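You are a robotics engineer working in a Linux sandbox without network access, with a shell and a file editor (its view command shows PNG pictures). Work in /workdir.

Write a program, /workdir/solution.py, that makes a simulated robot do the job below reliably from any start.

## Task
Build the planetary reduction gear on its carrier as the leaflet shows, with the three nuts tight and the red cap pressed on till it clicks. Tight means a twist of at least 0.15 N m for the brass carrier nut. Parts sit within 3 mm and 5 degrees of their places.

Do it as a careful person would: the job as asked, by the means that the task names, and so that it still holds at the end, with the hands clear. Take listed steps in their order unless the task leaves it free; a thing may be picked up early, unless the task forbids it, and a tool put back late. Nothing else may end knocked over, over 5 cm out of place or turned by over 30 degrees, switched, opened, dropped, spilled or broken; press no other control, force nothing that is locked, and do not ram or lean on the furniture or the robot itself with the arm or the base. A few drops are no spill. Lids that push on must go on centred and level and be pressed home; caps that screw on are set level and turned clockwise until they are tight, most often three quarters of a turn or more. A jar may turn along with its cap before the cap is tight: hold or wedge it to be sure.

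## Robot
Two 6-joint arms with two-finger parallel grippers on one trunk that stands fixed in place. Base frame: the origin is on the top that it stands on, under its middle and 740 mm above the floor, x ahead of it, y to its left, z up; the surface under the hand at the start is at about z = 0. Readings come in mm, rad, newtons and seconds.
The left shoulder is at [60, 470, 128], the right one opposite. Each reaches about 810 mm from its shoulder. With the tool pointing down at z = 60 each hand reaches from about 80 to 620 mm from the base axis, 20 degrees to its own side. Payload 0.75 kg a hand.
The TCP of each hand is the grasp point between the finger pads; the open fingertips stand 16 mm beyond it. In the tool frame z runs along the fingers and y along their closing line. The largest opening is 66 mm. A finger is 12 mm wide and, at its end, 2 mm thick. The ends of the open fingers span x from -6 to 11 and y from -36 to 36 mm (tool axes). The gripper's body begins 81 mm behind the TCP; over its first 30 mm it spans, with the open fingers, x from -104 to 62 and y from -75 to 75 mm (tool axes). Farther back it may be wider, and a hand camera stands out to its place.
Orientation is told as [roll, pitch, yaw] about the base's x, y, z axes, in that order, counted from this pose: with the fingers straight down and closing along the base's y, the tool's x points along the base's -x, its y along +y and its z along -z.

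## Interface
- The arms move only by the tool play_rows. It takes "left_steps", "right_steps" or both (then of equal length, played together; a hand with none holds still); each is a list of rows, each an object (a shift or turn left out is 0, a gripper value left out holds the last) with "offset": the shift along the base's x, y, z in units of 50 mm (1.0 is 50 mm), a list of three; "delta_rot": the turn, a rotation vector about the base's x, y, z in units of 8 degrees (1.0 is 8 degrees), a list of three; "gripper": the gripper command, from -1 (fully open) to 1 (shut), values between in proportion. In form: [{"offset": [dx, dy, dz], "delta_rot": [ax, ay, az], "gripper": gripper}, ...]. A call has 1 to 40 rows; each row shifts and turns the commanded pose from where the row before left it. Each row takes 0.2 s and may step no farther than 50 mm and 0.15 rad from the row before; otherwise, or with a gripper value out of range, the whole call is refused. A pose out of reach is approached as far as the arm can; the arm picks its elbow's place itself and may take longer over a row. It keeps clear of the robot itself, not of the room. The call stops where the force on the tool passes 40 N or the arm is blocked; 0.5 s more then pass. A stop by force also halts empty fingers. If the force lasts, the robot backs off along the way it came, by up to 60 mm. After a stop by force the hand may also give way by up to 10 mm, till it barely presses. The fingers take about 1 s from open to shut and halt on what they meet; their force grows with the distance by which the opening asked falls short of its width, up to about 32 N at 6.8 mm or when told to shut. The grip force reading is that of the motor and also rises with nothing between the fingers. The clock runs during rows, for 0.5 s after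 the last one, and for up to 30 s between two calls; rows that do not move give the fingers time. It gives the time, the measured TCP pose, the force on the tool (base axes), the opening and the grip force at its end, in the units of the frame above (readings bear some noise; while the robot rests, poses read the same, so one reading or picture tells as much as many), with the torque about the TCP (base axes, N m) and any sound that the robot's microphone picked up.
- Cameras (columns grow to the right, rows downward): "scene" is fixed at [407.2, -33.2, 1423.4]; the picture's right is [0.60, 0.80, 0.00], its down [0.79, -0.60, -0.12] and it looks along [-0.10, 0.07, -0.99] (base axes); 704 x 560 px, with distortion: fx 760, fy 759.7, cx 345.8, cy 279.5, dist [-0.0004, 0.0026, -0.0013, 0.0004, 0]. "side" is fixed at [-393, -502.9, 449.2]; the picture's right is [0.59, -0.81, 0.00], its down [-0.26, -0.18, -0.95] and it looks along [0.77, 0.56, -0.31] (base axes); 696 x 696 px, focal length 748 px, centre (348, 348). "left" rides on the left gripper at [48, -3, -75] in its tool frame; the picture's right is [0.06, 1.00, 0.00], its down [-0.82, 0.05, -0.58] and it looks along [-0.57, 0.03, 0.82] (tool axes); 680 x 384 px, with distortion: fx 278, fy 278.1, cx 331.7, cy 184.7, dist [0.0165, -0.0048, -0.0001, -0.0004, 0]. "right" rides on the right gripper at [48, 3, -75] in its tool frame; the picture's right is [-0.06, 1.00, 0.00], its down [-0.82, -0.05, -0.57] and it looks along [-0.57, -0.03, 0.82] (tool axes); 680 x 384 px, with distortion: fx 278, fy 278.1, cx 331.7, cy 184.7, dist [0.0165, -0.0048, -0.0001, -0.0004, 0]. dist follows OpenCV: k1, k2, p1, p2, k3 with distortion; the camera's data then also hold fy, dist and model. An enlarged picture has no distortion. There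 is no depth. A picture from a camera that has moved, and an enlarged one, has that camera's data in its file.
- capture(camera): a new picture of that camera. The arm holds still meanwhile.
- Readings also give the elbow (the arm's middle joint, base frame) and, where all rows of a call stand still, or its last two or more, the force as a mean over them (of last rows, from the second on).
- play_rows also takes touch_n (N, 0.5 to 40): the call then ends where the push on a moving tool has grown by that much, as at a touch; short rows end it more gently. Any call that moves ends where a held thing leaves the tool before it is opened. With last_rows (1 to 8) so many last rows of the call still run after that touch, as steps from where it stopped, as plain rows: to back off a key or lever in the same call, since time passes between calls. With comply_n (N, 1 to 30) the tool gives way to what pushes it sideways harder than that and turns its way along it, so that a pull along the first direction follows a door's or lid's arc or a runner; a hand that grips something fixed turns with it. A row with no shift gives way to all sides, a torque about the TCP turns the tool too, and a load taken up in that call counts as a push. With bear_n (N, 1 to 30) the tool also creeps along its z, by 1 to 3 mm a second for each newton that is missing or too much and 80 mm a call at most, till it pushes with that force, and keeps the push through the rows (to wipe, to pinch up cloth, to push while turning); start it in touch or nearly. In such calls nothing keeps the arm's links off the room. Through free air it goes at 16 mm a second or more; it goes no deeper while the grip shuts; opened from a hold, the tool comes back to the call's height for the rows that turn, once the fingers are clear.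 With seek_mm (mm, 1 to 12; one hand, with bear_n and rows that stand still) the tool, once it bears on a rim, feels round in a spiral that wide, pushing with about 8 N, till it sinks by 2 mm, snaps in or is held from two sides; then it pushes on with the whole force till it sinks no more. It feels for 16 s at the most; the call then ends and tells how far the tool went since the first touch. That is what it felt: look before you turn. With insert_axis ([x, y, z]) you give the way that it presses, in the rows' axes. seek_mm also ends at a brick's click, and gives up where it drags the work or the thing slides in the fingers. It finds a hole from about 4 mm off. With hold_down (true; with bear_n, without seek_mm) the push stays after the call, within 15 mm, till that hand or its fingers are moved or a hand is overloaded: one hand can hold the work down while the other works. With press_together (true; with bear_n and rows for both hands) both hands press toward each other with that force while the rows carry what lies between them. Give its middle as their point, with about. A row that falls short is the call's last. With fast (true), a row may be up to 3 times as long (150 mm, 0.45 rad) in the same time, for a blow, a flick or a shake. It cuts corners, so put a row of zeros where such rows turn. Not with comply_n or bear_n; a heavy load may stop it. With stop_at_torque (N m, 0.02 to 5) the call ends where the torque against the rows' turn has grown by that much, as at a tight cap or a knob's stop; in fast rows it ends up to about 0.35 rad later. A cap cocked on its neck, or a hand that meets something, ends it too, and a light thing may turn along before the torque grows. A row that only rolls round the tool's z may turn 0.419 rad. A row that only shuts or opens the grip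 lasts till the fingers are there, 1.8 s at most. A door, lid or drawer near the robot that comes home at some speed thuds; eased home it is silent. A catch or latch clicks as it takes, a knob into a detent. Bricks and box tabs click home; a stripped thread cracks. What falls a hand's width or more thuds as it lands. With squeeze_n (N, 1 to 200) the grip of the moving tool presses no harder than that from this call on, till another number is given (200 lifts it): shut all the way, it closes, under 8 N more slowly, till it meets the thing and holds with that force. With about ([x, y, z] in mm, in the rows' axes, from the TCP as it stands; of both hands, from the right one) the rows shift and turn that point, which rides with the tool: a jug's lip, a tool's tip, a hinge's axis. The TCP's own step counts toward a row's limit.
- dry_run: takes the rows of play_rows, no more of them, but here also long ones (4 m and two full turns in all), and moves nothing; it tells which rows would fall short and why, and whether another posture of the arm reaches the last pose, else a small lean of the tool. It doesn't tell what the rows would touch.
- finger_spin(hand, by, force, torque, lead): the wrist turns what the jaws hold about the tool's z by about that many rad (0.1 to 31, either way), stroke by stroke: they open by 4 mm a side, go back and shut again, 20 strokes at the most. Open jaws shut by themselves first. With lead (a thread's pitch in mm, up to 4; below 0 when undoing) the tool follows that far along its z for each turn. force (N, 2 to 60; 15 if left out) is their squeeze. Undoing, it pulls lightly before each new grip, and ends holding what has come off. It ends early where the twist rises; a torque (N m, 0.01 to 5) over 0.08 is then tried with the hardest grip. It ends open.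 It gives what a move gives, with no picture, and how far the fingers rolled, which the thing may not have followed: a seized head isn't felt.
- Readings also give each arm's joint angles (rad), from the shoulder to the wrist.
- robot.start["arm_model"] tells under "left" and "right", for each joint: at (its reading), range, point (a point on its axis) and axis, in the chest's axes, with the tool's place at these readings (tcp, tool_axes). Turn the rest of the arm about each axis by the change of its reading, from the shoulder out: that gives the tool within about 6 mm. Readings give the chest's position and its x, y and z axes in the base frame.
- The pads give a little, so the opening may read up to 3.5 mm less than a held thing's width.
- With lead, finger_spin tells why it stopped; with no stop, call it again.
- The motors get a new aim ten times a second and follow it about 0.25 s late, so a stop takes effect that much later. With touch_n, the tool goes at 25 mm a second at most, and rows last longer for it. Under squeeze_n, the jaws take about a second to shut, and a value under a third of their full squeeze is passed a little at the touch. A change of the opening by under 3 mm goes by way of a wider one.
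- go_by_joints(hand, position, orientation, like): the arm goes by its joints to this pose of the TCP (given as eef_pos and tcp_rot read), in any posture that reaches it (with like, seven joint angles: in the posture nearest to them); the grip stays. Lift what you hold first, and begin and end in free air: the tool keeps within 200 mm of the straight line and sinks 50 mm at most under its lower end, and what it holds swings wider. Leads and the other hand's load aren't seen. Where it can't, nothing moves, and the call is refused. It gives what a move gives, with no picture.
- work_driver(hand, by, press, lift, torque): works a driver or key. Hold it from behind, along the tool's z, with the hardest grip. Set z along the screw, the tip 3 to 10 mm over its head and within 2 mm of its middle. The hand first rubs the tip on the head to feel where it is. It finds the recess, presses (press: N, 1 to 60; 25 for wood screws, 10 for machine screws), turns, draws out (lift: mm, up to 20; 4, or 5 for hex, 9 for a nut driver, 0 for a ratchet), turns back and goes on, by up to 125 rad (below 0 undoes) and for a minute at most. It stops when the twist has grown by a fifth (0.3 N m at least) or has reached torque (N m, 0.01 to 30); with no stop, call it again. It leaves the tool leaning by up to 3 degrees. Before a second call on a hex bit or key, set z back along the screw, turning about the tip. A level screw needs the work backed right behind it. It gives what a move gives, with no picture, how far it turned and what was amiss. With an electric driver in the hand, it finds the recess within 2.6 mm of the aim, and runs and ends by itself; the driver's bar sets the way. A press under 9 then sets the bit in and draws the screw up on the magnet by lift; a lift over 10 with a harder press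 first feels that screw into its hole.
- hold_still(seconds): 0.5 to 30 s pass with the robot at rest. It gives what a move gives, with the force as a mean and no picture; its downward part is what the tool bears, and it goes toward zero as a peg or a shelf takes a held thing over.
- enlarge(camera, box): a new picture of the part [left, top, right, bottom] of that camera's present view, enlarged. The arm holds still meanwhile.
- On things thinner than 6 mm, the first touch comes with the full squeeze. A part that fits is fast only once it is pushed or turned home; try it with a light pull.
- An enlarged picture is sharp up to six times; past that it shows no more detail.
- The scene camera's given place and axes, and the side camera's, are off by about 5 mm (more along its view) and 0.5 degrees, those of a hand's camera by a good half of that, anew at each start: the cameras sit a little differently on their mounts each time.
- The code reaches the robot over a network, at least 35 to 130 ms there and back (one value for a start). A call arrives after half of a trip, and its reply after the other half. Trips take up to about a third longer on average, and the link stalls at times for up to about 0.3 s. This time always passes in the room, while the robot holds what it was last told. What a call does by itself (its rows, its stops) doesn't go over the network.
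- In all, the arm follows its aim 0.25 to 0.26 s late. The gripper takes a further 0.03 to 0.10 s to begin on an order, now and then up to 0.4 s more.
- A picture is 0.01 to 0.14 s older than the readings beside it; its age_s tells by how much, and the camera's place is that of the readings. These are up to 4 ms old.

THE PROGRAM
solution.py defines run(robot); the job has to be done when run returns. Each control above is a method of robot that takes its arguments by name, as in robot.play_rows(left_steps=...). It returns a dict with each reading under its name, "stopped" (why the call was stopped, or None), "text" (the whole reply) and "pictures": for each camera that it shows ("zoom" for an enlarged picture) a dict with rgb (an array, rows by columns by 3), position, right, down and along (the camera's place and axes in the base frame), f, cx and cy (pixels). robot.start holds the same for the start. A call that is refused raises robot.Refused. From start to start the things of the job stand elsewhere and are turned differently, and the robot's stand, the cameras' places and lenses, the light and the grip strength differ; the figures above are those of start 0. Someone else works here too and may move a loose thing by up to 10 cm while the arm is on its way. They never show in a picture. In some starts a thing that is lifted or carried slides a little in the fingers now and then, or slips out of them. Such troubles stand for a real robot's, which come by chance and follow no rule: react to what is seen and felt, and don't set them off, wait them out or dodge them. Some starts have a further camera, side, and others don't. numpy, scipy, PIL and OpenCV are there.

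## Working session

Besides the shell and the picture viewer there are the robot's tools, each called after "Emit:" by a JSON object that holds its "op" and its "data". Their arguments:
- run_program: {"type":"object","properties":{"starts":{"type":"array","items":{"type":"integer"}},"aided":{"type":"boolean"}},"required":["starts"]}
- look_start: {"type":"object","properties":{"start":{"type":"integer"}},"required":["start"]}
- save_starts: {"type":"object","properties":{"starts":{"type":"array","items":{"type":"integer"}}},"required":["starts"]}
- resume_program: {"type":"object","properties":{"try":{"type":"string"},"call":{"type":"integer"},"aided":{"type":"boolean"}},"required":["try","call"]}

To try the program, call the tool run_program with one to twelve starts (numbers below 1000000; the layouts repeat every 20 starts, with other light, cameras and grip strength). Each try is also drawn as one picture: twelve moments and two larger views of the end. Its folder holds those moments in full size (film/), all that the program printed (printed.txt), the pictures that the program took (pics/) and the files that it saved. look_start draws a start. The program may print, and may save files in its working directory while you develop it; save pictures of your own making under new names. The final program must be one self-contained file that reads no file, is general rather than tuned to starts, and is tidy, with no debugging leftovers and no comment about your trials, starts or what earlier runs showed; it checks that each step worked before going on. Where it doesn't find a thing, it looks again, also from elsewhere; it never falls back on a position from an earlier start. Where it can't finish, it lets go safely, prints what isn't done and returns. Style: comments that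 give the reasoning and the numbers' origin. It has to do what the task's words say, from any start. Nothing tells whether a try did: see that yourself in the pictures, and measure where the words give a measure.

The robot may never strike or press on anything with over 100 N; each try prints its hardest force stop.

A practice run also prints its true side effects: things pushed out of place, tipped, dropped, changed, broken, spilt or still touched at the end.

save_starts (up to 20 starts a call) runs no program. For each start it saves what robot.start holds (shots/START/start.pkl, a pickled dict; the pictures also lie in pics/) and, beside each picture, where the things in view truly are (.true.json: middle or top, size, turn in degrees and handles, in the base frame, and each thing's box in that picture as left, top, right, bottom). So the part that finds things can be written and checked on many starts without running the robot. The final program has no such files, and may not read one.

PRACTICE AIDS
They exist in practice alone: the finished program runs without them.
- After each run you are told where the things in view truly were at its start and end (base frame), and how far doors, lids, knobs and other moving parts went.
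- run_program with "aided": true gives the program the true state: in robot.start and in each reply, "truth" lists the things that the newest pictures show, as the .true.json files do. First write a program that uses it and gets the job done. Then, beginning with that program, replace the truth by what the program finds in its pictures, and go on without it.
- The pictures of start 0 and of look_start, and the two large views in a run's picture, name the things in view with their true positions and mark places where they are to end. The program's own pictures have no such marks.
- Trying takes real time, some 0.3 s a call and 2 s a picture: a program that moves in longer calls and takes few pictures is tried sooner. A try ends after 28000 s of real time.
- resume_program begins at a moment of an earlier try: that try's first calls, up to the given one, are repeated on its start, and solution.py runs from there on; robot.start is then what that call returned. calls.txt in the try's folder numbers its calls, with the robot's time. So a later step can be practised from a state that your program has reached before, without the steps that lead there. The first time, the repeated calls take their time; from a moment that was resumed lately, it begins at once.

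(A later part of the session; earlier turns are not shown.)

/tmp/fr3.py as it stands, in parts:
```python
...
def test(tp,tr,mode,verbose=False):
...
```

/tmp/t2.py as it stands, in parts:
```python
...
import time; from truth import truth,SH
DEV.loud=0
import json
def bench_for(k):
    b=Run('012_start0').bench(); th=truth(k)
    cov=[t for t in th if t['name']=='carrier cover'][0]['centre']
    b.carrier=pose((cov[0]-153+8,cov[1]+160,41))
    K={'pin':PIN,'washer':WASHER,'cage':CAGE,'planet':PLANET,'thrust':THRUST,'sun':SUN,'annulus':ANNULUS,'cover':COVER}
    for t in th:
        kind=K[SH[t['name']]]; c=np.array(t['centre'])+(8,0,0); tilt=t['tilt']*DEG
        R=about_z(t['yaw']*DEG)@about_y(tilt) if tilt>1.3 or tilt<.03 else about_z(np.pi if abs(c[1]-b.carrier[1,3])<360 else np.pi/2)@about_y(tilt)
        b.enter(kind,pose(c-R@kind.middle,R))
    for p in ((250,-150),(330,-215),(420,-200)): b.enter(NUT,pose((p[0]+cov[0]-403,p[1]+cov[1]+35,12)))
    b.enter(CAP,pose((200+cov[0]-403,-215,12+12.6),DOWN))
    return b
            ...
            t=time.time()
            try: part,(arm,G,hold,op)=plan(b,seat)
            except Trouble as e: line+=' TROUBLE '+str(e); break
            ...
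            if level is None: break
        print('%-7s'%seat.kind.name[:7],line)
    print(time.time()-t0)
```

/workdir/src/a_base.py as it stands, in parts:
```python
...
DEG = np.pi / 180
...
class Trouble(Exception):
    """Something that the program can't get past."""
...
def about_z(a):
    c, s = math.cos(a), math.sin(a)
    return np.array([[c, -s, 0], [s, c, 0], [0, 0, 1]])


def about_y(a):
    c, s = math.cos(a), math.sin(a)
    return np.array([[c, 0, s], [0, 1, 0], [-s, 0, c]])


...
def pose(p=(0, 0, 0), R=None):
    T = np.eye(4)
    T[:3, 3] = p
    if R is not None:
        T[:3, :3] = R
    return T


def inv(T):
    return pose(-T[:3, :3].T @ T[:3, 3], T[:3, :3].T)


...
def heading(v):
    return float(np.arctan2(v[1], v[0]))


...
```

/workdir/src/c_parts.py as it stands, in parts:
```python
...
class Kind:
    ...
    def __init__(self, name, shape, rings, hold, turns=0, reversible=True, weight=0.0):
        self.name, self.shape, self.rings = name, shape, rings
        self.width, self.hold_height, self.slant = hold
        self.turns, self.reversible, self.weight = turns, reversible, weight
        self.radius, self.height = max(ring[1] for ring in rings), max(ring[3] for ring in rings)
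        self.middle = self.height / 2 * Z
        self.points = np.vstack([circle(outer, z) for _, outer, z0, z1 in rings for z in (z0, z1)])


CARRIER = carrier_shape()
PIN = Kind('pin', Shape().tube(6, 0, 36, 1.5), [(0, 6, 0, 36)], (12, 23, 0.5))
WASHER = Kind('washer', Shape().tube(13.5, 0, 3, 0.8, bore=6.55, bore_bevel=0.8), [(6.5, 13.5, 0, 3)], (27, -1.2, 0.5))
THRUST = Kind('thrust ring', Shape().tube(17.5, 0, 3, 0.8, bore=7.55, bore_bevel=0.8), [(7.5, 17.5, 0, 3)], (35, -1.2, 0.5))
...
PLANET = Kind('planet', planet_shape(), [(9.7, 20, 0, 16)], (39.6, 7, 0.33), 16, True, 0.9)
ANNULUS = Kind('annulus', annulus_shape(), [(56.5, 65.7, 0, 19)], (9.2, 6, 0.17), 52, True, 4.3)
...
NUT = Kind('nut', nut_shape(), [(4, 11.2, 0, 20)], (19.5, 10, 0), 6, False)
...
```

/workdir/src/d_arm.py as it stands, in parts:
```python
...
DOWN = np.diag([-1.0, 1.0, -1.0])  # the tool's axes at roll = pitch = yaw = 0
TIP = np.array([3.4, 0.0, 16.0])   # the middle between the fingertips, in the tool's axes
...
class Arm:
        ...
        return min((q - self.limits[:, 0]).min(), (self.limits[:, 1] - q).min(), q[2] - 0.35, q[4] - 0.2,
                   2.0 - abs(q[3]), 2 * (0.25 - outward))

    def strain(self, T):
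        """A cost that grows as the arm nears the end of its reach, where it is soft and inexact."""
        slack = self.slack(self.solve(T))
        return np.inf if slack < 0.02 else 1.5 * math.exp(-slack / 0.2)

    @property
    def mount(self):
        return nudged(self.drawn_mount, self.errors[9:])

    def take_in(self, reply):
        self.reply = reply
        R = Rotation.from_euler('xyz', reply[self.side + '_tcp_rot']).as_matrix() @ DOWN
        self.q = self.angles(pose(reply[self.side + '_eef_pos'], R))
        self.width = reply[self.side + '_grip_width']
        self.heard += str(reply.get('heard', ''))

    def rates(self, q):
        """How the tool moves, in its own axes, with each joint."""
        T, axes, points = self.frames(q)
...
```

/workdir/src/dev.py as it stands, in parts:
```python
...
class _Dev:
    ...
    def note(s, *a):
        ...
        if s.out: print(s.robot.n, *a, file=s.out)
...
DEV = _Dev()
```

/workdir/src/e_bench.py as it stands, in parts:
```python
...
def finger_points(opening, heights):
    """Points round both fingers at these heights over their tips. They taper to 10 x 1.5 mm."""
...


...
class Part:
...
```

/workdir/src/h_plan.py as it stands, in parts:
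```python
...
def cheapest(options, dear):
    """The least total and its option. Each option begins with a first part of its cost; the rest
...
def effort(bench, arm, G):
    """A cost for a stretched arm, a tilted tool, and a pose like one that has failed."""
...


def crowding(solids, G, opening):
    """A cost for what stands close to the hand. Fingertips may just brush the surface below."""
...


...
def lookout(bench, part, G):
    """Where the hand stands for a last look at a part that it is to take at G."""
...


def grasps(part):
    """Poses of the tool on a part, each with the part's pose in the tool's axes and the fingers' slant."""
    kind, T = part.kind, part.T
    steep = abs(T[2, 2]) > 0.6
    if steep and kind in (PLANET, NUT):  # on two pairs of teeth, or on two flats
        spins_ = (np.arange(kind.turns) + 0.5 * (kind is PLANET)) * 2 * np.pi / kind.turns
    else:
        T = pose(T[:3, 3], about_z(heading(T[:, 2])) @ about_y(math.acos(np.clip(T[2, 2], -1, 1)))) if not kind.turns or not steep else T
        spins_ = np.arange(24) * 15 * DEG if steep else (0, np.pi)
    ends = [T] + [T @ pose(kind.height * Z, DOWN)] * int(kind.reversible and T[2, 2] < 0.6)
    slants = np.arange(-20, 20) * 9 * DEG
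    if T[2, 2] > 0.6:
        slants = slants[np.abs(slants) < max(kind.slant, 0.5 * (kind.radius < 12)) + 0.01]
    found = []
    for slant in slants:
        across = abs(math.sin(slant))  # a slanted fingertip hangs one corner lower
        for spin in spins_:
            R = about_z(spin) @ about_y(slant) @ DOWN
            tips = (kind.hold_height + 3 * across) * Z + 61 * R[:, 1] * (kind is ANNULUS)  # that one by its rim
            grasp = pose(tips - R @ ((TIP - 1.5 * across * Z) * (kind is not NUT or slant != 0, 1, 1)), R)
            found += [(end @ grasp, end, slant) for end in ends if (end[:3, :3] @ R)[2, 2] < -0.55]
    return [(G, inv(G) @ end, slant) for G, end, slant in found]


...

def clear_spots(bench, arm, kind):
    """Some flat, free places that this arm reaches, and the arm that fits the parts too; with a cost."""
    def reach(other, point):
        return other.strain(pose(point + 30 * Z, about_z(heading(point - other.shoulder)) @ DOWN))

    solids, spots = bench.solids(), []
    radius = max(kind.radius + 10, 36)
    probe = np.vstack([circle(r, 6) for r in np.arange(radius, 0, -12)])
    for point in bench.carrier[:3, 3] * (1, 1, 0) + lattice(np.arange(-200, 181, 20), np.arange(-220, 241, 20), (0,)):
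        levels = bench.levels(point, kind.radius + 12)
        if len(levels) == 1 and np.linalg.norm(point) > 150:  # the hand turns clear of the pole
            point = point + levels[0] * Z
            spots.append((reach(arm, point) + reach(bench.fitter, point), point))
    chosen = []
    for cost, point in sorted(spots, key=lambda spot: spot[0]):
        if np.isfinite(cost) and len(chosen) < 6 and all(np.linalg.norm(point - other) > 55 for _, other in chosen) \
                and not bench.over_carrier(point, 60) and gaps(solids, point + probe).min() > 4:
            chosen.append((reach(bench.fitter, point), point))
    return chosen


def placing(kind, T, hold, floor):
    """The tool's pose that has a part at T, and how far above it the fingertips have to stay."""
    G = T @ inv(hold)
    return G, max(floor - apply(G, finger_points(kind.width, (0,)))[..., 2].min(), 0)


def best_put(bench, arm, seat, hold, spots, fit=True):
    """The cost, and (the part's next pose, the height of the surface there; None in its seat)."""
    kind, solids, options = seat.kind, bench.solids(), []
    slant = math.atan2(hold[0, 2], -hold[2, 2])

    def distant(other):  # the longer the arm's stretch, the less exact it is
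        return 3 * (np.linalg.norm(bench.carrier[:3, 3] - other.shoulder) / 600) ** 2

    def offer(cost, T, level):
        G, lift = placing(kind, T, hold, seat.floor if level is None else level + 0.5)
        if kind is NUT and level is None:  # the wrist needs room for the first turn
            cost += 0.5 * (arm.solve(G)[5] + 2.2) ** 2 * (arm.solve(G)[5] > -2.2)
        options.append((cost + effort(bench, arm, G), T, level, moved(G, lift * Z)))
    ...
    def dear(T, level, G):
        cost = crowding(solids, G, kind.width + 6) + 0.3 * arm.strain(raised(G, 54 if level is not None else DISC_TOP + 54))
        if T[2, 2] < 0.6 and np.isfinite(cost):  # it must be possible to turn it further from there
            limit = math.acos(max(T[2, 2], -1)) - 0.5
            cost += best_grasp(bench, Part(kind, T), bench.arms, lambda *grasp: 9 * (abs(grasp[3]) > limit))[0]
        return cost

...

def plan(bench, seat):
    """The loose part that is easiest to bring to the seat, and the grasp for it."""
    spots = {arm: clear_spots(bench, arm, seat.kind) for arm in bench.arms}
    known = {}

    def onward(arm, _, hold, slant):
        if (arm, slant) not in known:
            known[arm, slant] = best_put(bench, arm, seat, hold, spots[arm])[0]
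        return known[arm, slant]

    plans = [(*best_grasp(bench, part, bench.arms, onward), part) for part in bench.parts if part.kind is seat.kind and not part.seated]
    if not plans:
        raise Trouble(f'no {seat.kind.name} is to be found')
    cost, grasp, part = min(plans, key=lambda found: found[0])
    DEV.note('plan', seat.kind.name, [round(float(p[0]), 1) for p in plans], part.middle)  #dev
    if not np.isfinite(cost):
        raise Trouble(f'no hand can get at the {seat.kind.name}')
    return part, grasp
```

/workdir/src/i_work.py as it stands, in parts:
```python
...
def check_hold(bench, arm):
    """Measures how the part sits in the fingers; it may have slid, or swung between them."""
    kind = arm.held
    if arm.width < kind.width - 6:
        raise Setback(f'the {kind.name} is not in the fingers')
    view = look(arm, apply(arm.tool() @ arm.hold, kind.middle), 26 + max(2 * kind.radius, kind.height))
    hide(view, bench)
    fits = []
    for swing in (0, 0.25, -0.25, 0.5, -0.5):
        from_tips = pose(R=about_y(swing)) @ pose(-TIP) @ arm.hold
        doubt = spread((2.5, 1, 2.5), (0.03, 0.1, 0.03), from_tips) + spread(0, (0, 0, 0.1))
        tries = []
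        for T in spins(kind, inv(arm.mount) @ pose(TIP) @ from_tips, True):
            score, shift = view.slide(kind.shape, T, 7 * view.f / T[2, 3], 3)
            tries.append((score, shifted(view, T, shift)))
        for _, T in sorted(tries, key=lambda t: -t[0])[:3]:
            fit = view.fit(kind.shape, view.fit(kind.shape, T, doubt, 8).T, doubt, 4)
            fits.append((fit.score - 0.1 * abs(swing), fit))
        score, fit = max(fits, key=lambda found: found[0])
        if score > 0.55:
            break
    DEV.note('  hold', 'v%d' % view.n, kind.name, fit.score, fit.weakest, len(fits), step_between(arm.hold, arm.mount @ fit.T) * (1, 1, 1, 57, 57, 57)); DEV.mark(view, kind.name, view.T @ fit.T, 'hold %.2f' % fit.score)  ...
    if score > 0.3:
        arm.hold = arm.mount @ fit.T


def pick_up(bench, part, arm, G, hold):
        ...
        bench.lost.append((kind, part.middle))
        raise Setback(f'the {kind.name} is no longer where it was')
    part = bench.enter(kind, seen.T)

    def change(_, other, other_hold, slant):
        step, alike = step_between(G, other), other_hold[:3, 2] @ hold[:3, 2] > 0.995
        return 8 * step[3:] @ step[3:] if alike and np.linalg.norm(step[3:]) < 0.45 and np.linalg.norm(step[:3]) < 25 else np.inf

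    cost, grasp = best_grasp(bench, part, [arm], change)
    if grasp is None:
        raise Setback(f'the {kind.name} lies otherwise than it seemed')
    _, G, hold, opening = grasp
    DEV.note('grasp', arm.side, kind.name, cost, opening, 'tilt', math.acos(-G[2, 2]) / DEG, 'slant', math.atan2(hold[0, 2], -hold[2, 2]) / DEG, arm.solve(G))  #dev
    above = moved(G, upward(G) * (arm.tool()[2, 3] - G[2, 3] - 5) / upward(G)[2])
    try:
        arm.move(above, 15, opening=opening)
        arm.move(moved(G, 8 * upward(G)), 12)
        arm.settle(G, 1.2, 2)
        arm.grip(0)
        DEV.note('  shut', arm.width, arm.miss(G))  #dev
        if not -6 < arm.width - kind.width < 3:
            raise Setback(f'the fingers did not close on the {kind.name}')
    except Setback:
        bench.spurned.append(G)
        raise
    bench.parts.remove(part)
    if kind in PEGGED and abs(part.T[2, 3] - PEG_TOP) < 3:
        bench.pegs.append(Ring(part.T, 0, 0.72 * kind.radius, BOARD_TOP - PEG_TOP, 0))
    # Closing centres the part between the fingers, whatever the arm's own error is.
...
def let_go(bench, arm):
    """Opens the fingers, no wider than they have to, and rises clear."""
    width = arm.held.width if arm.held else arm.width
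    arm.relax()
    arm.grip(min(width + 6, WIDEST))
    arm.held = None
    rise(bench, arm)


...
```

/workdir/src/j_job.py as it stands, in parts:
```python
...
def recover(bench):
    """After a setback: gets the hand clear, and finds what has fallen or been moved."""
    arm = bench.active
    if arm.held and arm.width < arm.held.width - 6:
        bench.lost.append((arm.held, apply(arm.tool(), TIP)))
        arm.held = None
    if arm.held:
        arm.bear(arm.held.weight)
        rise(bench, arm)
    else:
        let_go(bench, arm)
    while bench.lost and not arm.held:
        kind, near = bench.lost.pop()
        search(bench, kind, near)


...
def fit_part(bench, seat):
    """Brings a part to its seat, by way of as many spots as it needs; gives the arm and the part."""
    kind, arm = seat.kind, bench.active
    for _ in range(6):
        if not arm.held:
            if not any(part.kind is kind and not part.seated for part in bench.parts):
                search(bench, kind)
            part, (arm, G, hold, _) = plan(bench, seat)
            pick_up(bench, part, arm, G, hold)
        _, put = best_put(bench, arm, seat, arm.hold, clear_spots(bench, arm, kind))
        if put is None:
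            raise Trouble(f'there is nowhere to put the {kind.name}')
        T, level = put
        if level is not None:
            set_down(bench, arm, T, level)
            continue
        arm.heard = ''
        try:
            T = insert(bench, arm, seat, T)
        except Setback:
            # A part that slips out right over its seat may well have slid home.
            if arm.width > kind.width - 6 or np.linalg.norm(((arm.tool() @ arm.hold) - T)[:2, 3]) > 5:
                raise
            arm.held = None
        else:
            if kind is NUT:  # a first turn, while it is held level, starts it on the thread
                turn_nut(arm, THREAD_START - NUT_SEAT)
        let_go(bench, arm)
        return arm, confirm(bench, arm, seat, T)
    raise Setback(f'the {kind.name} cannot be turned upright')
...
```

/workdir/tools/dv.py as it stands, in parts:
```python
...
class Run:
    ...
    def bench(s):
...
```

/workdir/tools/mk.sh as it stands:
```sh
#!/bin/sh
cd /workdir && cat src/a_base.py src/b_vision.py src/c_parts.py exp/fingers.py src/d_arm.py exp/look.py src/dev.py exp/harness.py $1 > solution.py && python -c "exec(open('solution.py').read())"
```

View /workdir/view/a.png

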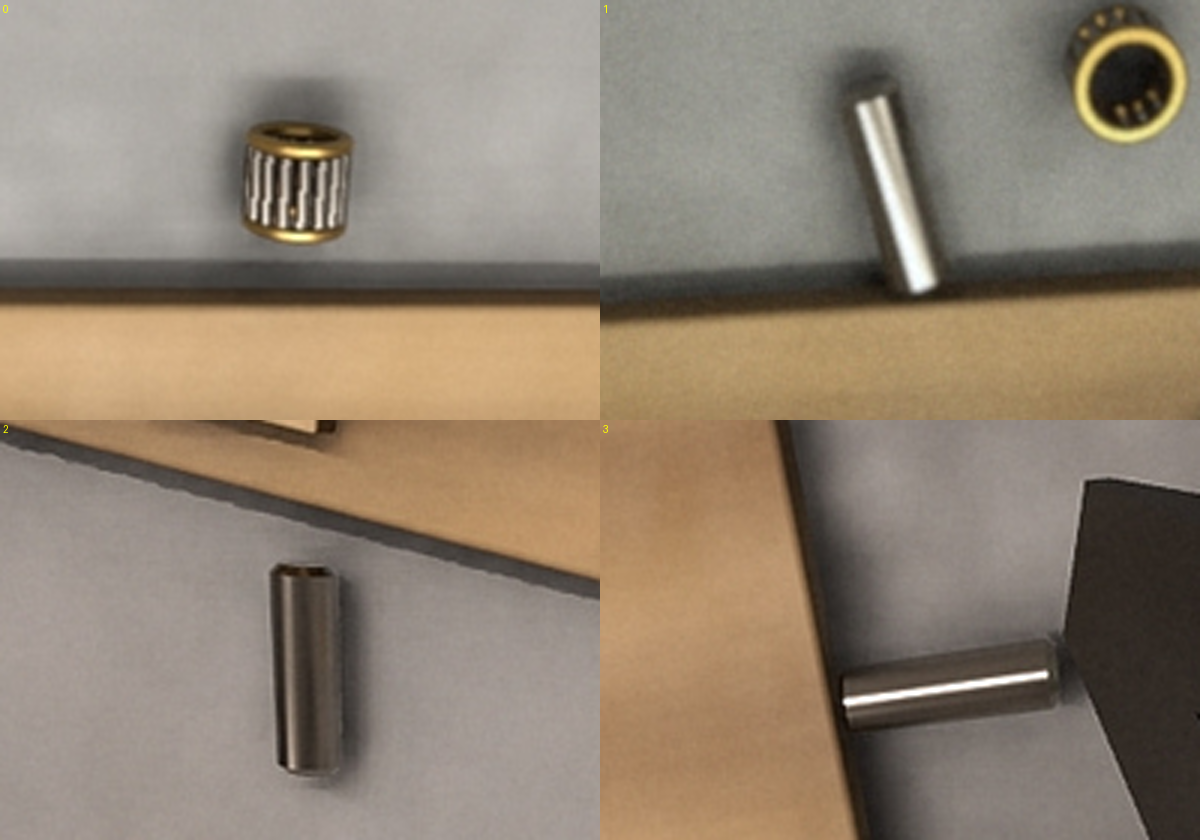

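```bash
cd /workdir && python - <<'E'
def sub(f,a,b,n=1):
    s=open(f).read(); assert s.count(a)>=1,(f,a); open(f,'w').write(s.replace(a,b) if n==0 else s.replace(a,b,n))
f='src/h_plan.py'; s=open(f).read(); i=s.index('def grasps(part)'); j=s.index('def clear_spots')
open(f,'w').write(s[:i]+'''def slant_of(hold):
    """The angle (rad) between the fingers and a part in them: 0 if they come from its top."""
    return np.pi / 2 if abs(hold[1, 2]) > 0.7 else math.atan2(hold[0, 2], -hold[2, 2])


@functools.cache
def grips(kind, steep):
    """Poses of the tool in a part's axes. If the part lies, its y has to be level."""
    if not steep:
        spins_ = (0, np.pi)
    elif kind in (PLANET, NUT):  # on two pairs of teeth, or on two flats
        spins_ = (np.arange(kind.turns) + 0.5 * (kind is PLANET)) * 2 * np.pi / kind.turns
    else:
        spins_ = np.arange(24) * 15 * DEG
    found = []
    for slant in np.arange(-20, 20) * 9 * DEG:
        across = abs(math.sin(slant))  # a slanted fingertip hangs one corner lower
        # A nut is held on the axis that the wrist turns about, the annulus by its rim.
        point = TIP * Z if kind is NUT and not slant else TIP - 1.5 * across * Z - 61 * Y * (kind is ANNULUS)
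        for R in (about_z(spin) @ about_y(slant) @ DOWN for spin in spins_):
            found.append(pose((kind.hold_height + 3 * across) * Z - R @ point, R))
    for R in (np.array([way * Y, way * Z, X]).T for way in (-1, 1) if not steep):  # by its two ends
        found.append(pose(kind.middle + (kind.radius - 1.5) * X - R @ TIP, R))
    return np.array(found)


def grasps(part):
    """Poses of the tool on a part, no more than 56 degrees from upright, and the holds that they give."""
    kind, T = part.kind, part.T
    steep = bool(abs(T[2, 2]) > 0.6)
    if not (kind.turns and steep):
        T = pose(T[:3, 3], about_z(heading(T[:, 2])) @ about_y(math.acos(np.clip(T[2, 2], -1, 1))))
    ends = [T] + [T @ pose(kind.height * Z, DOWN)] * int(kind.reversible and T[2, 2] < 0.6)
    found = [(G, inv(G) @ end) for end in ends for G in end @ grips(kind, steep) if G[2, 2] < -0.55]
    most = max(kind.slant, 0.5 * (kind.radius < 12)) + 0.01 if T[2, 2] > 0.6 else np.inf
    return [(G, hold) for G, hold in found if abs(slant_of(hold)) < most]


def best_grasp(bench, parts, arms, bias, onward=lambda arm, hold: 0):
    """The cost, and (part, arm, tool's pose, hold, opening). bias and onward add to the cost."""
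    solids, options = {part: bench.solids(without=part) for part in parts}, []
    for part in parts:
        for G, hold in grasps(part):
            for arm in arms if np.isfinite(bias(G, hold)) else []:
                cost, width = effort(bench, arm, G) + bias(G, hold), part.kind.span(hold)
                options += [(cost, part, arm, G, hold, width + 14), (cost + 0.7, part, arm, G, hold, width + 8)]

    def dear(part, arm, G, hold, opening):
        cost = crowding(solids[part], G, opening) + 0.3 * arm.strain(lookout(bench, part, G))
        return cost + onward(arm, hold) if np.isfinite(cost) else cost

    return cheapest(options, dear)


'''+s[j:])
sub(f,'finger_points(kind.width, (0,))','finger_points(kind.span(hold), (0,))')
sub(f,'slant = math.atan2(hold[0, 2], -hold[2, 2])\n','slant = slant_of(hold)\n')
sub(f,'crowding(solids, G, kind.width + 6)','crowding(solids, G, kind.span(hold) + 6)')
sub(f,'''            cost += best_grasp(bench, Part(kind, T), bench.arms, lambda *grasp: 9 * (abs(grasp[3]) > limit))[0]
''','''            further = best_grasp(bench, [Part(kind, T)], bench.arms, lambda _, new: 0 if abs(slant_of(new)) < limit else np.inf)
            cost += min(max(further[0] - 1, 0), 9)
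''')
s=open(f).read(); i=s.index('def plan(')
open(f,'w').write(s[:i]+'''def plan(bench, seat):
    """The grasp that brings one of the loose parts to the seat most easily."""
    spots = {arm: clear_spots(bench, arm, seat.kind) for arm in bench.arms}
    known = {}

    def quarters(_, hold):  # the least that the rest can cost
        return 5 * math.ceil((abs(slant_of(hold)) - 1.0) / (np.pi / 2))

    def onward(arm, hold):
        key = arm, round(slant_of(hold), 2), seat.kind.span(hold)
        if key not in known:
            known[key] = best_put(bench, arm, seat, hold, spots[arm])[0] - quarters(None, hold)
        return known[key]

    parts = [part for part in bench.parts if part.kind is seat.kind and not part.seated]
    cost, grasp = best_grasp(bench, parts, bench.arms, quarters, onward)
    if grasp is None:
        raise Trouble(f'no hand can get at the {seat.kind.name}' if parts else f'no {seat.kind.name} is to be found')
    DEV.note('plan', seat.kind.name, cost, grasp[0].middle, grasp[1].side)  #dev
    return grasp[:4]
''')
sub('src/c_parts.py','''for z in (z0, z1)])
''','''for z in (z0, z1)])

    def span(self, hold):
        """Its width between the fingers, with this pose in the tool's axes."""
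        return self.height if abs(hold[1, 2]) > 0.7 else self.width
''')
sub('src/d_arm.py','''    def take_in(self, reply):''','''    @property
    def has_it(self):
        """Whether the fingers are shut on something as wide as what they took; the pads give by 3.5 mm."""
        return self.held is not None and -6 < self.width - self.held.span(self.hold) < 4

    def take_in(self, reply):''')
f='src/i_work.py'
sub(f,'if arm.width < kind.width - 6:','if not arm.has_it:')
sub(f,'''    def change(_, other, other_hold, slant):''','''    def change(other, other_hold):''')
sub(f,'best_grasp(bench, part, [arm], change)','best_grasp(bench, [part], [arm], change)')
sub(f,'_, G, hold, opening = grasp','G, hold, opening = grasp[2:]')
sub(f,'arm.width - kind.width < 3','arm.width - kind.span(hold) < 4')
sub(f,'width = arm.held.width if arm.held else arm.width','width = arm.held.span(arm.hold) if arm.held else arm.width')
f='src/j_job.py'
sub(f,'if arm.held and arm.width < arm.held.width - 6:','if arm.held and not arm.has_it:')
sub(f,'if arm.width > kind.width - 6 or','if arm.has_it or')
sub(f,'part, (arm, G, hold, _) = plan(bench, seat)','part, arm, G, hold = plan(bench, seat)')
f='/tmp/t2.py'
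sub(f,"part,(arm,G,hold,op)=plan(b,seat)","part,arm,G,hold=plan(b,seat); op=seat.kind.span(hold)+8")
sub(f,"about_z(t['yaw']*DEG)@","about_z((t['yaw']+90*(k<20))*DEG)@")
sub(f,"        print('%-7s'%","        if len(line)>170 or 'TROUBLE' in line or VERB or cr>1.5: print('%-7s'%")
sub(f,"DEV.loud=0","DEV.loud=0; VERB=0")
E
tools/build.sh; (python /tmp/t2.py 0 20 2 3 6 9 > /tmp/o1 &  python /tmp/t2.py 11 14 19 8 4 > /tmp/o2; wait; cat /tmp/o1 /tmp/o2 | grep -v '^cap')
```

```text
2110 solution.py
layout 0
50.418938636779785
layout 20
cage     | l [162 251   9] t0 b-90 cr1.8 st0.1 -> [371 221  21] t0 cr1.1 st0.0 (1.1s) | l [378 225  21] t45 b45 cr1.5 st0.1 -> [118 105   0] t45 cr0.3 st0.1 (6.1s) | l [118 105   8] t0 b0 cr0.1 st0.0 -> SEAT t0 cr0.4 st0.0 (1.1s)
46.64258694648743
layout 2
57.17911767959595
layout 3
46.493154764175415
layout 6
67.95143175125122
layout 9
103.79277086257935
layout 11
72.72471928596497
layout 14
cage     | l [218  79   8] t8 b9 cr2.2 st0.0 -> SEAT t8 cr0.4 st0.0 (1.3s)
planet   | l [212 438   8] t8 b9 cr1.5 st0.1 -> SEAT t8 cr0.4 st0.0 (0.3s)
51.29185199737549
layout 19
64.79466795921326
layout 8
46.243144273757935
layout 4
49.97880983352661
```

Emit:
{"op": "run_program", "data": {"starts": [4,13,17,0]}}

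```text
start 4: the program ran to its end; ended at 1584 s after 912 calls; force stops 0; side effects: none; picture: runs/013_start4/film.png
truly, at the start (base frame, mm): planet pin middle [362.0, -235.0, 30.0], turned -45.0 degrees; brass planet washer middle [295.0, -55.0, 23.0], turned -90.0 degrees; needle roller cage middle [288.0, 310.0, 20.0], turned 88.0 degrees; planet gear middle [158.0, 215.0, 14.0], turned -123.0 degrees; planet pin middle [355.0, -270.0, 30.0], turned 84.0 degrees; brass planet washer middle [295.0, -113.0, 23.0], turned -90.0 degrees; needle roller cage middle [328.0, 388.0, 20.0], turned 63.0 degrees; planet gear middle [163.0, 310.0, 15.0], turned 110.0 degrees; planet pin middle [512.0, -171.0, 18.0], turned 167.0 degrees; brass planet washer middle [295.0, -171.0, 23.0], turned -90.0 degrees; needle roller cage middle [403.0, 345.0, 20.0], turned 33.0 degrees; planet gear middle [239.0, 198.0, 20.0], turned -20.0 degrees; copper thrust ring middle [420.0, 35.0, 23.0], turned -90.0 degrees; sun gear middle [420.0, 125.0, 29.0], turned -90.0 degrees; annulus gear middle [401.0, 236.0, 22.0], turned 96.0 degrees; carrier cover middle [403.0, -85.0, 30.0], turned -90.0 degrees
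truly, at the end (base frame, mm): planet pin middle [240.0, 115.0, 50.0], turned -97.0 degrees; needle roller cage middle [240.0, 115.0, 53.0], turned 158.0 degrees; planet gear middle [241.0, 114.0, 53.0], turned 21.0 degrees; planet pin middle [301.0, 80.0, 50.0], turned 33.0 degrees; brass planet washer middle [240.0, 115.0, 44.0], turned -83.0 degrees; needle roller cage middle [240.0, 46.0, 53.0], turned 23.0 degrees; planet gear middle [240.0, 46.0, 53.0], turned 21.0 degrees; planet pin middle [240.0, 46.0, 50.0], turned 120.0 degrees; brass planet washer middle [240.0, 46.0, 44.0], turned 172.0 degrees; needle roller cage middle [300.0, 80.0, 53.0], turned -35.0 degrees; planet gear middle [300.0, 79.0, 53.0], turned 64.0 degrees; copper thrust ring middle [261.0, 80.0, 44.0], turned -97.0 degrees; sun gear middle [260.0, 80.0, 62.0], turned 45.0 degrees; annulus gear middle [261.0, 79.0, 52.0], turned 92.0 degrees; carrier cover middle [261.0, 81.0, 71.0], turned -90.0 degrees; brass carrier nut middle [281.0, 115.0, 80.0], turned -86.0 degrees
Setback: the hand did not get to its place
Setback: the hand did not get to its place
Setback: the hand did not get to its place
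Setback: the fingers did not close on the planet
Setback: the planet is no longer where it was
Setback: the hand did not get to its place
Setback: the hand did not get to its place
Setback: the hand did not get to its place
Setback: the hand did not get to its place
Setback: stopped in row 21 (left hand): the held thing left the tool; the commanded pose is now the measured one
Setback: stopped in row 27 (left hand): the held thing left the tool; the commanded pose is now the measured one
Setback: stopped in row 18 (left hand): the held thing left the tool; the commanded pose is now the measured one
Stopped: stopped in row 18 (left hand): the held thing left the tool; the commanded pose is now the measured one. Not done: nut, nut, nut, cap
calls 912 clock 1583.8 wall 3697

start 13: the program ran to its end; ended at 1752 s after 1052 calls; force stops 0; side effects: none; picture: runs/013_start13/film.png
truly, at the start (base frame, mm): planet pin middle [464.0, -212.0, 30.0], turned -136.0 degrees; brass planet washer middle [295.0, -55.0, 23.0], turned -90.0 degrees; needle roller cage middle [197.0, -14.0, 20.0], turned -43.0 degrees; planet gear middle [136.0, 73.0, 8.0], turned -169.0 degrees; planet pin middle [185.0, 202.0, 30.0], turned -61.0 degrees; brass planet washer middle [295.0, -113.0, 23.0], turned -90.0 degrees; needle roller cage middle [339.0, 175.0, 20.0], turned -49.0 degrees; planet gear middle [301.0, 401.0, 20.0], turned -105.0 degrees; planet pin middle [422.0, -180.0, 30.0], turned -51.0 degrees; brass planet washer middle [295.0, -171.0, 23.0], turned -90.0 degrees; needle roller cage middle [185.0, 313.0, 20.0], turned -14.0 degrees; planet gear middle [239.0, 319.0, 20.0], turned -141.0 degrees; copper thrust ring middle [420.0,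 35.0, 23.0], turned -90.0 degrees; sun gear middle [435.0, 139.0, 29.0], turned -132.0 degrees; annulus gear middle [397.0, 280.0, 22.0], turned -90.0 degrees; carrier cover middle [403.0, -85.0, 30.0], turned -90.0 degrees
truly, at the end (base frame, mm): planet pin middle [239.0, 45.0, 50.0], turned -92.0 degrees; brass planet washer middle [300.0, 79.0, 44.0], turned 113.0 degrees; needle roller cage middle [240.0, 115.0, 53.0], turned -139.0 degrees; planet gear middle [301.0, 80.0, 53.0], turned -166.0 degrees; planet pin middle [300.0, 80.0, 50.0], turned 49.0 degrees; brass planet washer middle [239.0, 115.0, 44.0], turned -83.0 degrees; needle roller cage middle [300.0, 80.0, 53.0], turned 103.0 degrees; planet gear middle [240.0, 115.0, 53.0], turned 82.0 degrees; planet pin middle [239.0, 115.0, 50.0], turned -61.0 degrees; brass planet washer middle [239.0, 46.0, 44.0], turned 19.0 degrees; needle roller cage middle [239.0, 45.0, 53.0], turned -61.0 degrees; planet gear middle [240.0, 45.0, 53.0], turned 150.0 degrees; copper thrust ring middle [260.0, 81.0, 44.0], turned -22.0 degrees; sun gear middle [260.0, 80.0, 62.0], turned 69.0 degrees; annulus gear middle [260.0, 79.0, 52.0], turned -124.0 degrees; carrier cover middle [260.0, 81.0, 71.0], turned -90.0 degrees
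Setback: the pin is no longer where it was
Setback: the hand did not get to its place
Setback: the hand did not get to its place
Setback: the hand did not get to its place
Setback: the cap has stuck on its way down
Setback: the cap is no longer where it was
Stopped: no cap is to be found. Not done: cap
calls 1052 clock 1752.2 wall 4480

start 17: the program ran to its end; ended at 1428 s after 822 calls; force stops 0; side effects: none; picture: runs/013_start17/film.png
truly, at the start (base frame, mm): planet pin middle [280.0, -192.0, 30.0], turned 131.0 degrees; brass planet washer middle [345.0, -5.0, 23.0], turned -90.0 degrees; needle roller cage middle [401.0, 191.0, 20.0], turned 45.0 degrees; planet gear middle [181.0, 255.0, 8.0], turned 121.0 degrees; planet pin middle [452.0, -111.0, 30.0], turned -106.0 degrees; brass planet washer middle [345.0, -63.0, 23.0], turned -90.0 degrees; needle roller cage middle [353.0, 466.0, 20.0], turned 113.0 degrees; planet gear middle [194.0, 368.0, 8.0], turned 57.0 degrees; planet pin middle [513.0, -190.0, 30.0], turned 147.0 degrees; brass planet washer middle [345.0, -121.0, 23.0], turned -90.0 degrees; needle roller cage middle [214.0, 478.0, 8.0], turned -76.0 degrees; planet gear middle [268.0, 257.0, 20.0], turned 58.0 degrees; copper thrust ring middle [470.0, 85.0, 23.0], turned -90.0 degrees; sun gear middle [341.0, 374.0, 29.0], turned 92.0 degrees; annulus gear middle [447.0, 330.0, 22.0], turned -90.0 degrees; carrier cover middle [453.0, -35.0, 30.0], turned -90.0 degrees
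truly, at the end (base frame, mm): planet pin middle [350.0, 130.0, 50.0], turned -26.0 degrees; brass planet washer middle [350.0, 131.0, 44.0], turned 122.0 degrees; needle roller cage middle [350.0, 131.0, 53.0], turned -14.0 degrees; planet gear middle [289.0, 165.0, 53.0], turned -114.0 degrees; planet pin middle [290.0, 95.0, 50.0], turned 134.0 degrees; brass planet washer middle [290.0, 165.0, 44.0], turned -82.0 degrees; needle roller cage middle [289.0, 165.0, 53.0], turned 108.0 degrees; planet gear middle [290.0, 95.0, 53.0], turned -70.0 degrees; planet pin middle [289.0, 166.0, 50.0], turned 7.0 degrees; brass planet washer middle [289.0, 96.0, 44.0], turned 32.0 degrees; needle roller cage middle [290.0, 95.0, 53.0], turned 142.0 degrees; planet gear middle [350.0, 131.0, 53.0], turned 91.0 degrees; copper thrust ring middle [310.0, 130.0, 44.0], turned -160.0 degrees; sun gear middle [310.0, 130.0, 62.0], turned 48.0 degrees; annulus gear middle [309.0, 131.0, 52.0], turned 11.0 degrees; carrier cover middle [310.0, 129.0, 71.0], turned 150.0 degrees
The gear is built: the three nuts are tight and the cap has clicked.
calls 822 clock 1427.9 wall 3819

start 0: the program ran to its end; ended at 1609 s after 899 calls; force stops 0; side effects: none; picture: runs/013_start0/film.png
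truly, at the start (base frame, mm): planet pin middle [500.0, -156.0, 18.0], turned 43.0 degrees; brass planet washer middle [295.0, -5.0, 23.0], turned -90.0 degrees; needle roller cage middle [193.0, 386.0, 20.0], turned 65.0 degrees; planet gear middle [290.0, 464.0, 20.0], turned 129.0 degrees; planet pin middle [184.0, -14.0, 30.0], turned 88.0 degrees; brass planet washer middle [295.0, -63.0, 23.0], turned -90.0 degrees; needle roller cage middle [371.0, 94.0, 20.0], turned 3.0 degrees; planet gear middle [292.0, 381.0, 20.0], turned 65.0 degrees; planet pin middle [376.0, -178.0, 30.0], turned 28.0 degrees; brass planet washer middle [295.0, -121.0, 23.0], turned -90.0 degrees; needle roller cage middle [154.0, 251.0, 9.0], turned -92.0 degrees; planet gear middle [217.0, 461.0, 20.0], turned 38.0 degrees; copper thrust ring middle [420.0, 85.0, 23.0], turned -90.0 degrees; sun gear middle [420.0, 175.0, 29.0], turned -90.0 degrees; annulus gear middle [397.0, 330.0, 22.0], turned -90.0 degrees; carrier cover middle [403.0, -35.0, 30.0], turned -90.0 degrees
truly, at the end (base frame, mm): planet pin middle [239.0, 96.0, 50.0], turned -37.0 degrees; brass planet washer middle [300.0, 130.0, 44.0], turned -158.0 degrees; needle roller cage middle [239.0, 96.0, 53.0], turned 13.0 degrees; planet gear middle [241.0, 166.0, 53.0], turned -51.0 degrees; planet pin middle [300.0, 130.0, 50.0], turned 70.0 degrees; brass planet washer middle [240.0, 166.0, 44.0], turned -85.0 degrees; needle roller cage middle [300.0, 130.0, 53.0], turned -142.0 degrees; planet gear middle [300.0, 129.0, 53.0], turned 105.0 degrees; planet pin middle [240.0, 166.0, 50.0], turned -117.0 degrees; brass planet washer middle [239.0, 96.0, 44.0], turned 43.0 degrees; needle roller cage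 middle [240.0, 165.0, 53.0], turned -104.0 degrees; planet gear middle [239.0, 96.0, 53.0], turned -97.0 degrees; copper thrust ring middle [259.0, 131.0, 44.0], turned -92.0 degrees; sun gear middle [260.0, 130.0, 62.0], turned -150.0 degrees; annulus gear middle [260.0, 131.0, 52.0], turned 145.0 degrees; carrier cover middle [259.0, 130.0, 71.0], turned 150.0 degrees
Setback: stopped in row 3 (right hand): the held thing left the tool; the commanded pose is now the measured one
Setback: the cage lies otherwise than it seemed
Setback: the cage is no longer where it was
Setback: the cap has stuck on its way down
The gear is built: the three nuts are tight and the cap has clicked.
calls 899 clock 1608.5 wall 4070
```

```bash
cd /workdir
grep -h "====" runs/013_start17/out.txt; grep -v "settle\|gear\|fingers" runs/013_start17/out.txt | cut -c1-170 | sed -n 1,125p
```

```text
83 ==== step 0 pin clock 147.1 wall 328 cpu 46
118 ==== step 1 pin clock 212.4 wall 458 cpu 49
154 ==== step 2 pin clock 280.8 wall 589 cpu 52
201 ==== step 3 thrust ring clock 371.6 wall 780 cpu 54
223 ==== step 4 washer clock 407.2 wall 851 cpu 55
242 ==== step 5 washer clock 441.4 wall 918 cpu 58
263 ==== step 6 washer clock 476.2 wall 984 cpu 60
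281 ==== step 7 cage clock 505.3 wall 1047 cpu 61
302 ==== step 8 cage clock 538.7 wall 1123 cpu 62
320 ==== step 9 cage clock 566.3 wall 1184 cpu 64
341 ==== step 10 sun clock 603.2 wall 1264 cpu 65
365 ==== step 11 planet clock 639.4 wall 1337 cpu 66
385 ==== step 12 planet clock 669.9 wall 1414 cpu 68
407 ==== step 13 planet clock 709.0 wall 1515 cpu 69
428 ==== step 14 annulus clock 742.5 wall 1604 cpu 70
452 ==== step 15 cover clock 783.1 wall 1711 cpu 72
477 ==== step 16 nut clock 829.4 wall 1838 cpu 74
574 ==== step 17 nut clock 990.8 wall 2369 cpu 77
664 ==== step 18 nut clock 1138.0 wall 2933 cpu 79
778 ==== step 19 cap clock 1344.6 wall 3646 cpu 83
822 ==== end clock 1427.9 wall 3819 cpu 86
12 carrier left 0.74 [31.58 19.57  3.12 -1.72 -0.57  0.72]
14 carrier left 0.76 [-1.57 -0.77  1.11 -0.02  0.18 -0.07]
16 carrier left 0.74 [-0.53  0.1  -0.27 -0.04  0.15  0.11]
18 carrier left 0.7 [-0.18  0.8  -0.05  0.17  0.12 -0.12]
20 carrier left 0.78 [ 0.42 -0.69  0.26 -0.03 -0.01 -0.01]
22 carrier left 0.74 [ 0.47 -0.86  0.04 -0.17  0.11  0.03]
24 carrier left 0.8 [-0.03  0.3  -0.55 -0.03  0.15 -0.15]
26 carrier left 0.78 [-0.5  -0.04  0.02 -0.1   0.13 -0.14]
29 carrier right 0.73 [ 7.86  7.46 -3.39 -0.64  0.49  4.32]
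31 carrier right 0.66 [ 1.26 -0.82  0.12 -0.34 -0.19 -0.5 ]
33 carrier right 0.76 [ 0.23 -0.09  0.04 -0.04 -0.09 -0.12]
35 carrier right 0.78 [ 0.1   1.02  0.64  0.01 -0.17 -0.07]
37 carrier right 0.66 [-1.6   0.5   0.88 -0.03  0.31  0.13]
39 carrier right 0.73 [-0.56  0.43 -0.62 -0.03  0.    0.08]
41 carrier right 0.8 [ 0.22 -0.13 -0.19  0.01 -0.14 -0.05]
41 errors [ 0.2   0.23 -0.17  0.28  1.45  0.7 ] [ 0.73 -0.41  0.41 -1.17 -0.87  2.75] [308.02 130.86  41.01] 0.26
80 enter v68 annulus [443.4 331.7  21. ] t0 q0.82 s0.86 w17.2
80 enter v57 cover [451.7 -34.3  29.9] t0 q0.79 s0.81 w14.9
80 enter v66 planet [264.8 257.7  20. ] t0 q0.88 s0.91 w10.7
80 enter v76 sun [337.  375.8  28.4] t0 q0.74 s0.79 w10.3
80 enter v64 planet [178.1 255.1   8. ] t0 q0.88 s0.91 w10.2
80 enter v64 planet [190.6 368.1   7.9] t0 q0.85 s0.88 w9.2
80 enter v50 thrust ring [467.5  87.5  22.7] t0 q0.73 s0.78 w9.1
80 enter v68 cage [398.2 192.9  19.3] t0 q0.70 s0.74 w6.9
80 enter v80 cage [210.  479.2   7.4] t0 q0.73 s0.76 w6.8
80 enter v78 cage [348.5 467.9  19.6] t0 q0.75 s0.79 w6.5
80 enter v46 socket [278.4  -4.1  15.9] t0 q0.81 s0.85 w6.3
80 enter v48 washer [343.7 -61.3  21.3] t0 q0.64 s0.73 w6.2
80 enter v46 washer [343.5  -3.8  21.5] t0 q0.66 s0.72 w6.2
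80 enter v59 washer [ 344.1 -119.6   20.6] t0 q0.63 s0.67 w6.1
80 enter v46 socket [278.7 -62.   16. ] t0 q0.80 s0.85 w6.1
80 enter v46 socket [ 278.8 -119.8   16.5] t0 q0.81 s0.84 w5.9
80 enter v53 nut [ 568.6 -174.1    9.8] t0 q0.76 s0.80 w5.6
80 enter v57 cap [ 384.2 -219.6   18.3] t0 q0.67 s0.71 w5.5
80 enter v44 nut [194.4  51.2   9.7] t0 q0.78 s0.80 w5.4
80 enter v44 nut [210.6  11.2   9.9] t0 q0.74 s0.80 w5.2
80 enter v55 pin [ 513.  -188.4   29.8] t0 q0.64 s0.69 w3.3
80 enter v59 pin [ 279.5 -191.6   30. ] t0 q0.63 s0.68 w3.1
80 doubtful v50 pin [ 450.6 -107.9   29.6] t0 q0.53 s0.62 w2.9
83 identify v83 pin [ 451.6 -109.4   30.1] t0 q0.64 s0.73 w4.1 | nut [ 456.8 -105.9   22.2] t90 q0.20 s0.33 w-0.5
83 enter v83 pin [ 451.6 -109.4   30.1] t0 q0.64 s0.73 w4.1
83 ==== step 0 pin clock 147.1 wall 328 cpu 46
83 plan pin 4.18 [ 279.45 -191.59   30.02] right
85 identify v85 pin [ 279.6 -192.5   29.9] t0 q0.66 s0.77 w4.3 | pin [ 279.4 -193.4   17.8] t90 q0.16 s0.30 w-1.0
85 grasp right pin 0.09 26 tilt 0.79 slant 0.0 [ 0.89  0.37  1.78  0.02  1.02 -0.06]
89   shut 10.4 [ 0.53 -1.09 -1.05]
92   hold v92 pin 0.76 0.69 1 [ 0.7   0.28 -1.77  0.5  -0.67 -0.  ]
94 set down right [148.02 -29.14   0.  ] [0. 0. 1.] 0 [-0.03 -0.98 -1.17]
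97 plan pin 1.69 [147.99 -30.12  18.  ] left
100 identify v100 pin [146.3 -29.9  18.6] t1 q0.62 s0.72 w3.9 | pin [145.5 -30.6   6. ] t89 q0.14 s0.27 w-1.2
100 grasp left pin 0.12 26 tilt 1.24 slant -0.0 [-1.39  0.8   1.12 -0.02  1.19 -2.08]
104   shut 10.4 [ 0.01  0.12 -0.53]
106 insert left pin tilt 0.09 [-0.87  0.56  1.34 -0.01  1.22 -0.28] [-0.99  1.01 -0.4 ]
107   hold v107 pin 0.77 0.6 1 [ 0.8  -0.13 -0.01 -0.17 -0.94  0.  ]
108   carrier v108 0.76 0.45 [-0.31  0.01  0.05 -0.02  0.05 -0.03]
113   stage 6.5 0 [ 0.22  0.06 -0.03]
114   stage -1.2 0 [ 0.02 -0.03  1.76]
118   carrier v118 0.76 0.45 [-0.16  0.2   0.27 -0.06  0.1   0.01]
118 confirm v118 pin 0.75 0.78 1 [-0.25 -0.06  0.56 -0.15 -0.05  0.  ]
118 ==== step 1 pin clock 212.4 wall 458 cpu 49
118 plan pin 4.28 [ 513.03 -188.36   29.77] right
121 identify v121 pin [ 512.6 -188.5   30.6] t1 q0.56 s0.66 w3.3 | pin [ 517.3 -185.4   16.4] t92 q0.17 s0.28 w-0.9
121 grasp right pin 0.2 26 tilt 7.8 slant -9.0 [ 0.54  0.81  1.06  0.02  1.15 -0.1 ]
125   shut 10.4 [ 0.36 -1.05 -1.38]
128   hold v128 pin 0.67 0.45 1 [ 1.26 -0.32 -0.03 -0.25 -1.22  0.01]
130 set down right [148.02 -29.14   0.  ] [0. 0. 1.] 0 [-0.23 -1.17 -1.31]
133 plan pin 1.71 [147.78 -30.32  18.  ] left
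136 identify v136 pin [145.7 -30.1  18.8] t1 q0.63 s0.72 w4.1 | pin [146.4 -30.1   4.3] t90 q0.14 s0.26 w-1.2
136 grasp left pin 0.14 26 tilt 1.59 slant -0.0 [-1.39  0.8   1.11 -0.03  1.2  -2.12]
140   shut 10.4 [ 0.19 -0.15 -2.09]
142 insert left pin tilt 0.07 [-0.93  0.37  1.63 -0.    1.13  0.61] [2.39 0.61 1.6 ]
143   hold v143 pin 0.64 0.43 1 [ 0.98  0.31 -0.36  0.36 -1.21 -0.  ]
144   carrier v144 0.75 0.52 [-0.49 -0.28  0.35 -0.05 -0.01 -0.09]
149   stage 6.5 0 [ 0.12 -0.51 -0.15]
150   stage -1.2 0 [ 0.21 -0.4   1.36]
154   carrier v154 0.76 0.46 [-0.29 -0.24  0.6  -0.21 -0.03 -0.02]
154 confirm v154 pin 0.63 0.78 1 [ 0.09  0.05  0.12 -0.44  0.55  0.  ]
154 ==== step 2 pin clock 280.8 wall 589 cpu 52
154 plan pin 4.29 [ 451.55 -109.38   30.06] right
157 identify v157 pin [ 451.2 -109.9   29.8] t0 q0.69 s0.75 w4.5 | pin [ 452.8 -105.    17. ] t92 q0.15 s0.21 w-1.1
157 grasp right pin 0.15 26 tilt 9.16 slant 9.0 [0.68 0.8  1.09 0.14 1.15 2.25]
161   shut 10.4 [-0.46  0.35 -1.41]
164   hold v164 pin 0.81 0.65 1 [ 0.24 -0.    0.47 -0.09 -0.44 -0.  ]
166 set down right [148.02 -29.14   0.  ] [0. 0. 1.] 0 [ 0.56 -0.51 -1.33]
169 plan pin 1.69 [148.58 -29.66  18.  ] left
172 identify v172 pin [146.7 -29.4  18.5] t1 q0.62 s0.72 w3.9 | pin [147.3 -30.1   4.2] t89 q0.15 s0.27 w-1.1
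172 grasp left pin 0.2 26 tilt 1.54 slant 0.0 [-1.39  0.8   1.11 -0.03  1.19 -1.92]
176   shut 10.4 [-0.03 -0.92  0.9 ]
178 insert left pin tilt 0.04 [-1.03  0.53  1.39 -0.    1.2   1.58] [ 0.42  1.54 -0.59]
179   hold v179 pin 0.64 0.44 1 [-3.48  0.63  2.45  0.99  3.49 -0.01]
180   carrier v180 0.72 0.41 [-0.4  -0.2   0.25 -0.08 -0.02 -0.05]
184   stage 6.5 0 [ 0.54 -0.39  5.76]
186   stage 6.5 2 [ 1.54 -1.78  5.79]
188   stage 6.5 3 [1.52 0.01 5.61]
190   stage 6.5 4 [ 1.04 -1.28  5.8 ]
192   hold v192 pin 0.73 0.6 1 [ 4.14 -0.66 -2.18 -1.09 -4.2   0.08]
193   carrier v193 0.73 0.39 [-0.37 -0.17  0.22 -0.09 -0.03 -0.04]
196   stage 6.5 0 [ 0.07  0.   -0.22]
197   stage -1.2 0 [ 0.25 -0.19  1.47]
201   carrier v201 0.74 0.44 [-0.25 -0.3   0.29 -0.15 -0.04 -0.05]
201 confirm v201 pin 0.69 0.77 1 [-0.34  0.34  0.38  0.11 -0.24 -0.  ]
201 ==== step 3 thrust ring clock 371.6 wall 780 cpu 54
201 plan thrust ring 3.69 [467.53  87.54  22.74] left
203 identify v203 thrust ring [468.2  86.8  21.4] t0 q0.75 s0.80 w9.8
203 grasp left thrust ring 0.43 49 tilt 9.42 slant -9.0 [-0.75  0.9   0.96 -0.02  1.09  0.1 ]
209   shut 33.6 [ 0.87 -0.25 -0.08]
211 insert left thrust ring tilt 9.1 [-0.88  0.41  1.48 -0.16  1.17  1.25] [-0.83  0.1  -1.18]
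212   hold v212 thrust ring 0.64 0.36 1 [ 0.61 -0.37 -0.87  0.32 -1.21  0.02]
213   carrier v213 0.78 0.34 [-0.56 -0.04  0.17 -0.02  0.05  0.02]
215   stage 44.5 0 [-0.05  0.54 -0.35]
216   stage 35.04 0 [-0.68 -0.07  0.74]
217   stage 25.58 0 [-0.16  0.61 -2.31]
218   stage 16.12 0 [-0.07  0.41  0.84]
219   stage 6.66 0 [-0.03 -0.01  0.02]
223   carrier v223 0.76 0.45 [-0.37  0.02  0.37 -0.02  0.03 -0.03]
223 confirm v223 thrust ring 0.68 0.75 1 [-0.08  0.13 -0.55 -0.49 -0.66  0.  ]
223 ==== step 4 washer clock 407.2 wall 851 cpu 55
223 plan washer 3.74 [343.47  -3.81  21.46] left
225 identify v225 washer [343.3  -4.1  22. ] t0 q0.84 s0.89 w10.3
225 grasp left washer 0.34 41 tilt 8.79 slant 9.0 [-1.09  0.91  0.95  0.13  1.17  2.17]
229   shut 25.5 [1.01 0.52 0.39]
231 insert left washer tilt 8.93 [-0.81  0.63  1.23 -0.12  1.36 -0.8 ] [ 0.77 -0.34 -0.94]
232   hold v232 washer 0.78 0.69 1 [-0.19 -0.06  0.53 -0.01 -0.53 -0.02]
233   carrier v233 0.75 0.45 [-0.37  0.06  0.08 -0.    0.06  0.01]
236   stage 22.0 0 [-0.47 -0.83  0.58]
```

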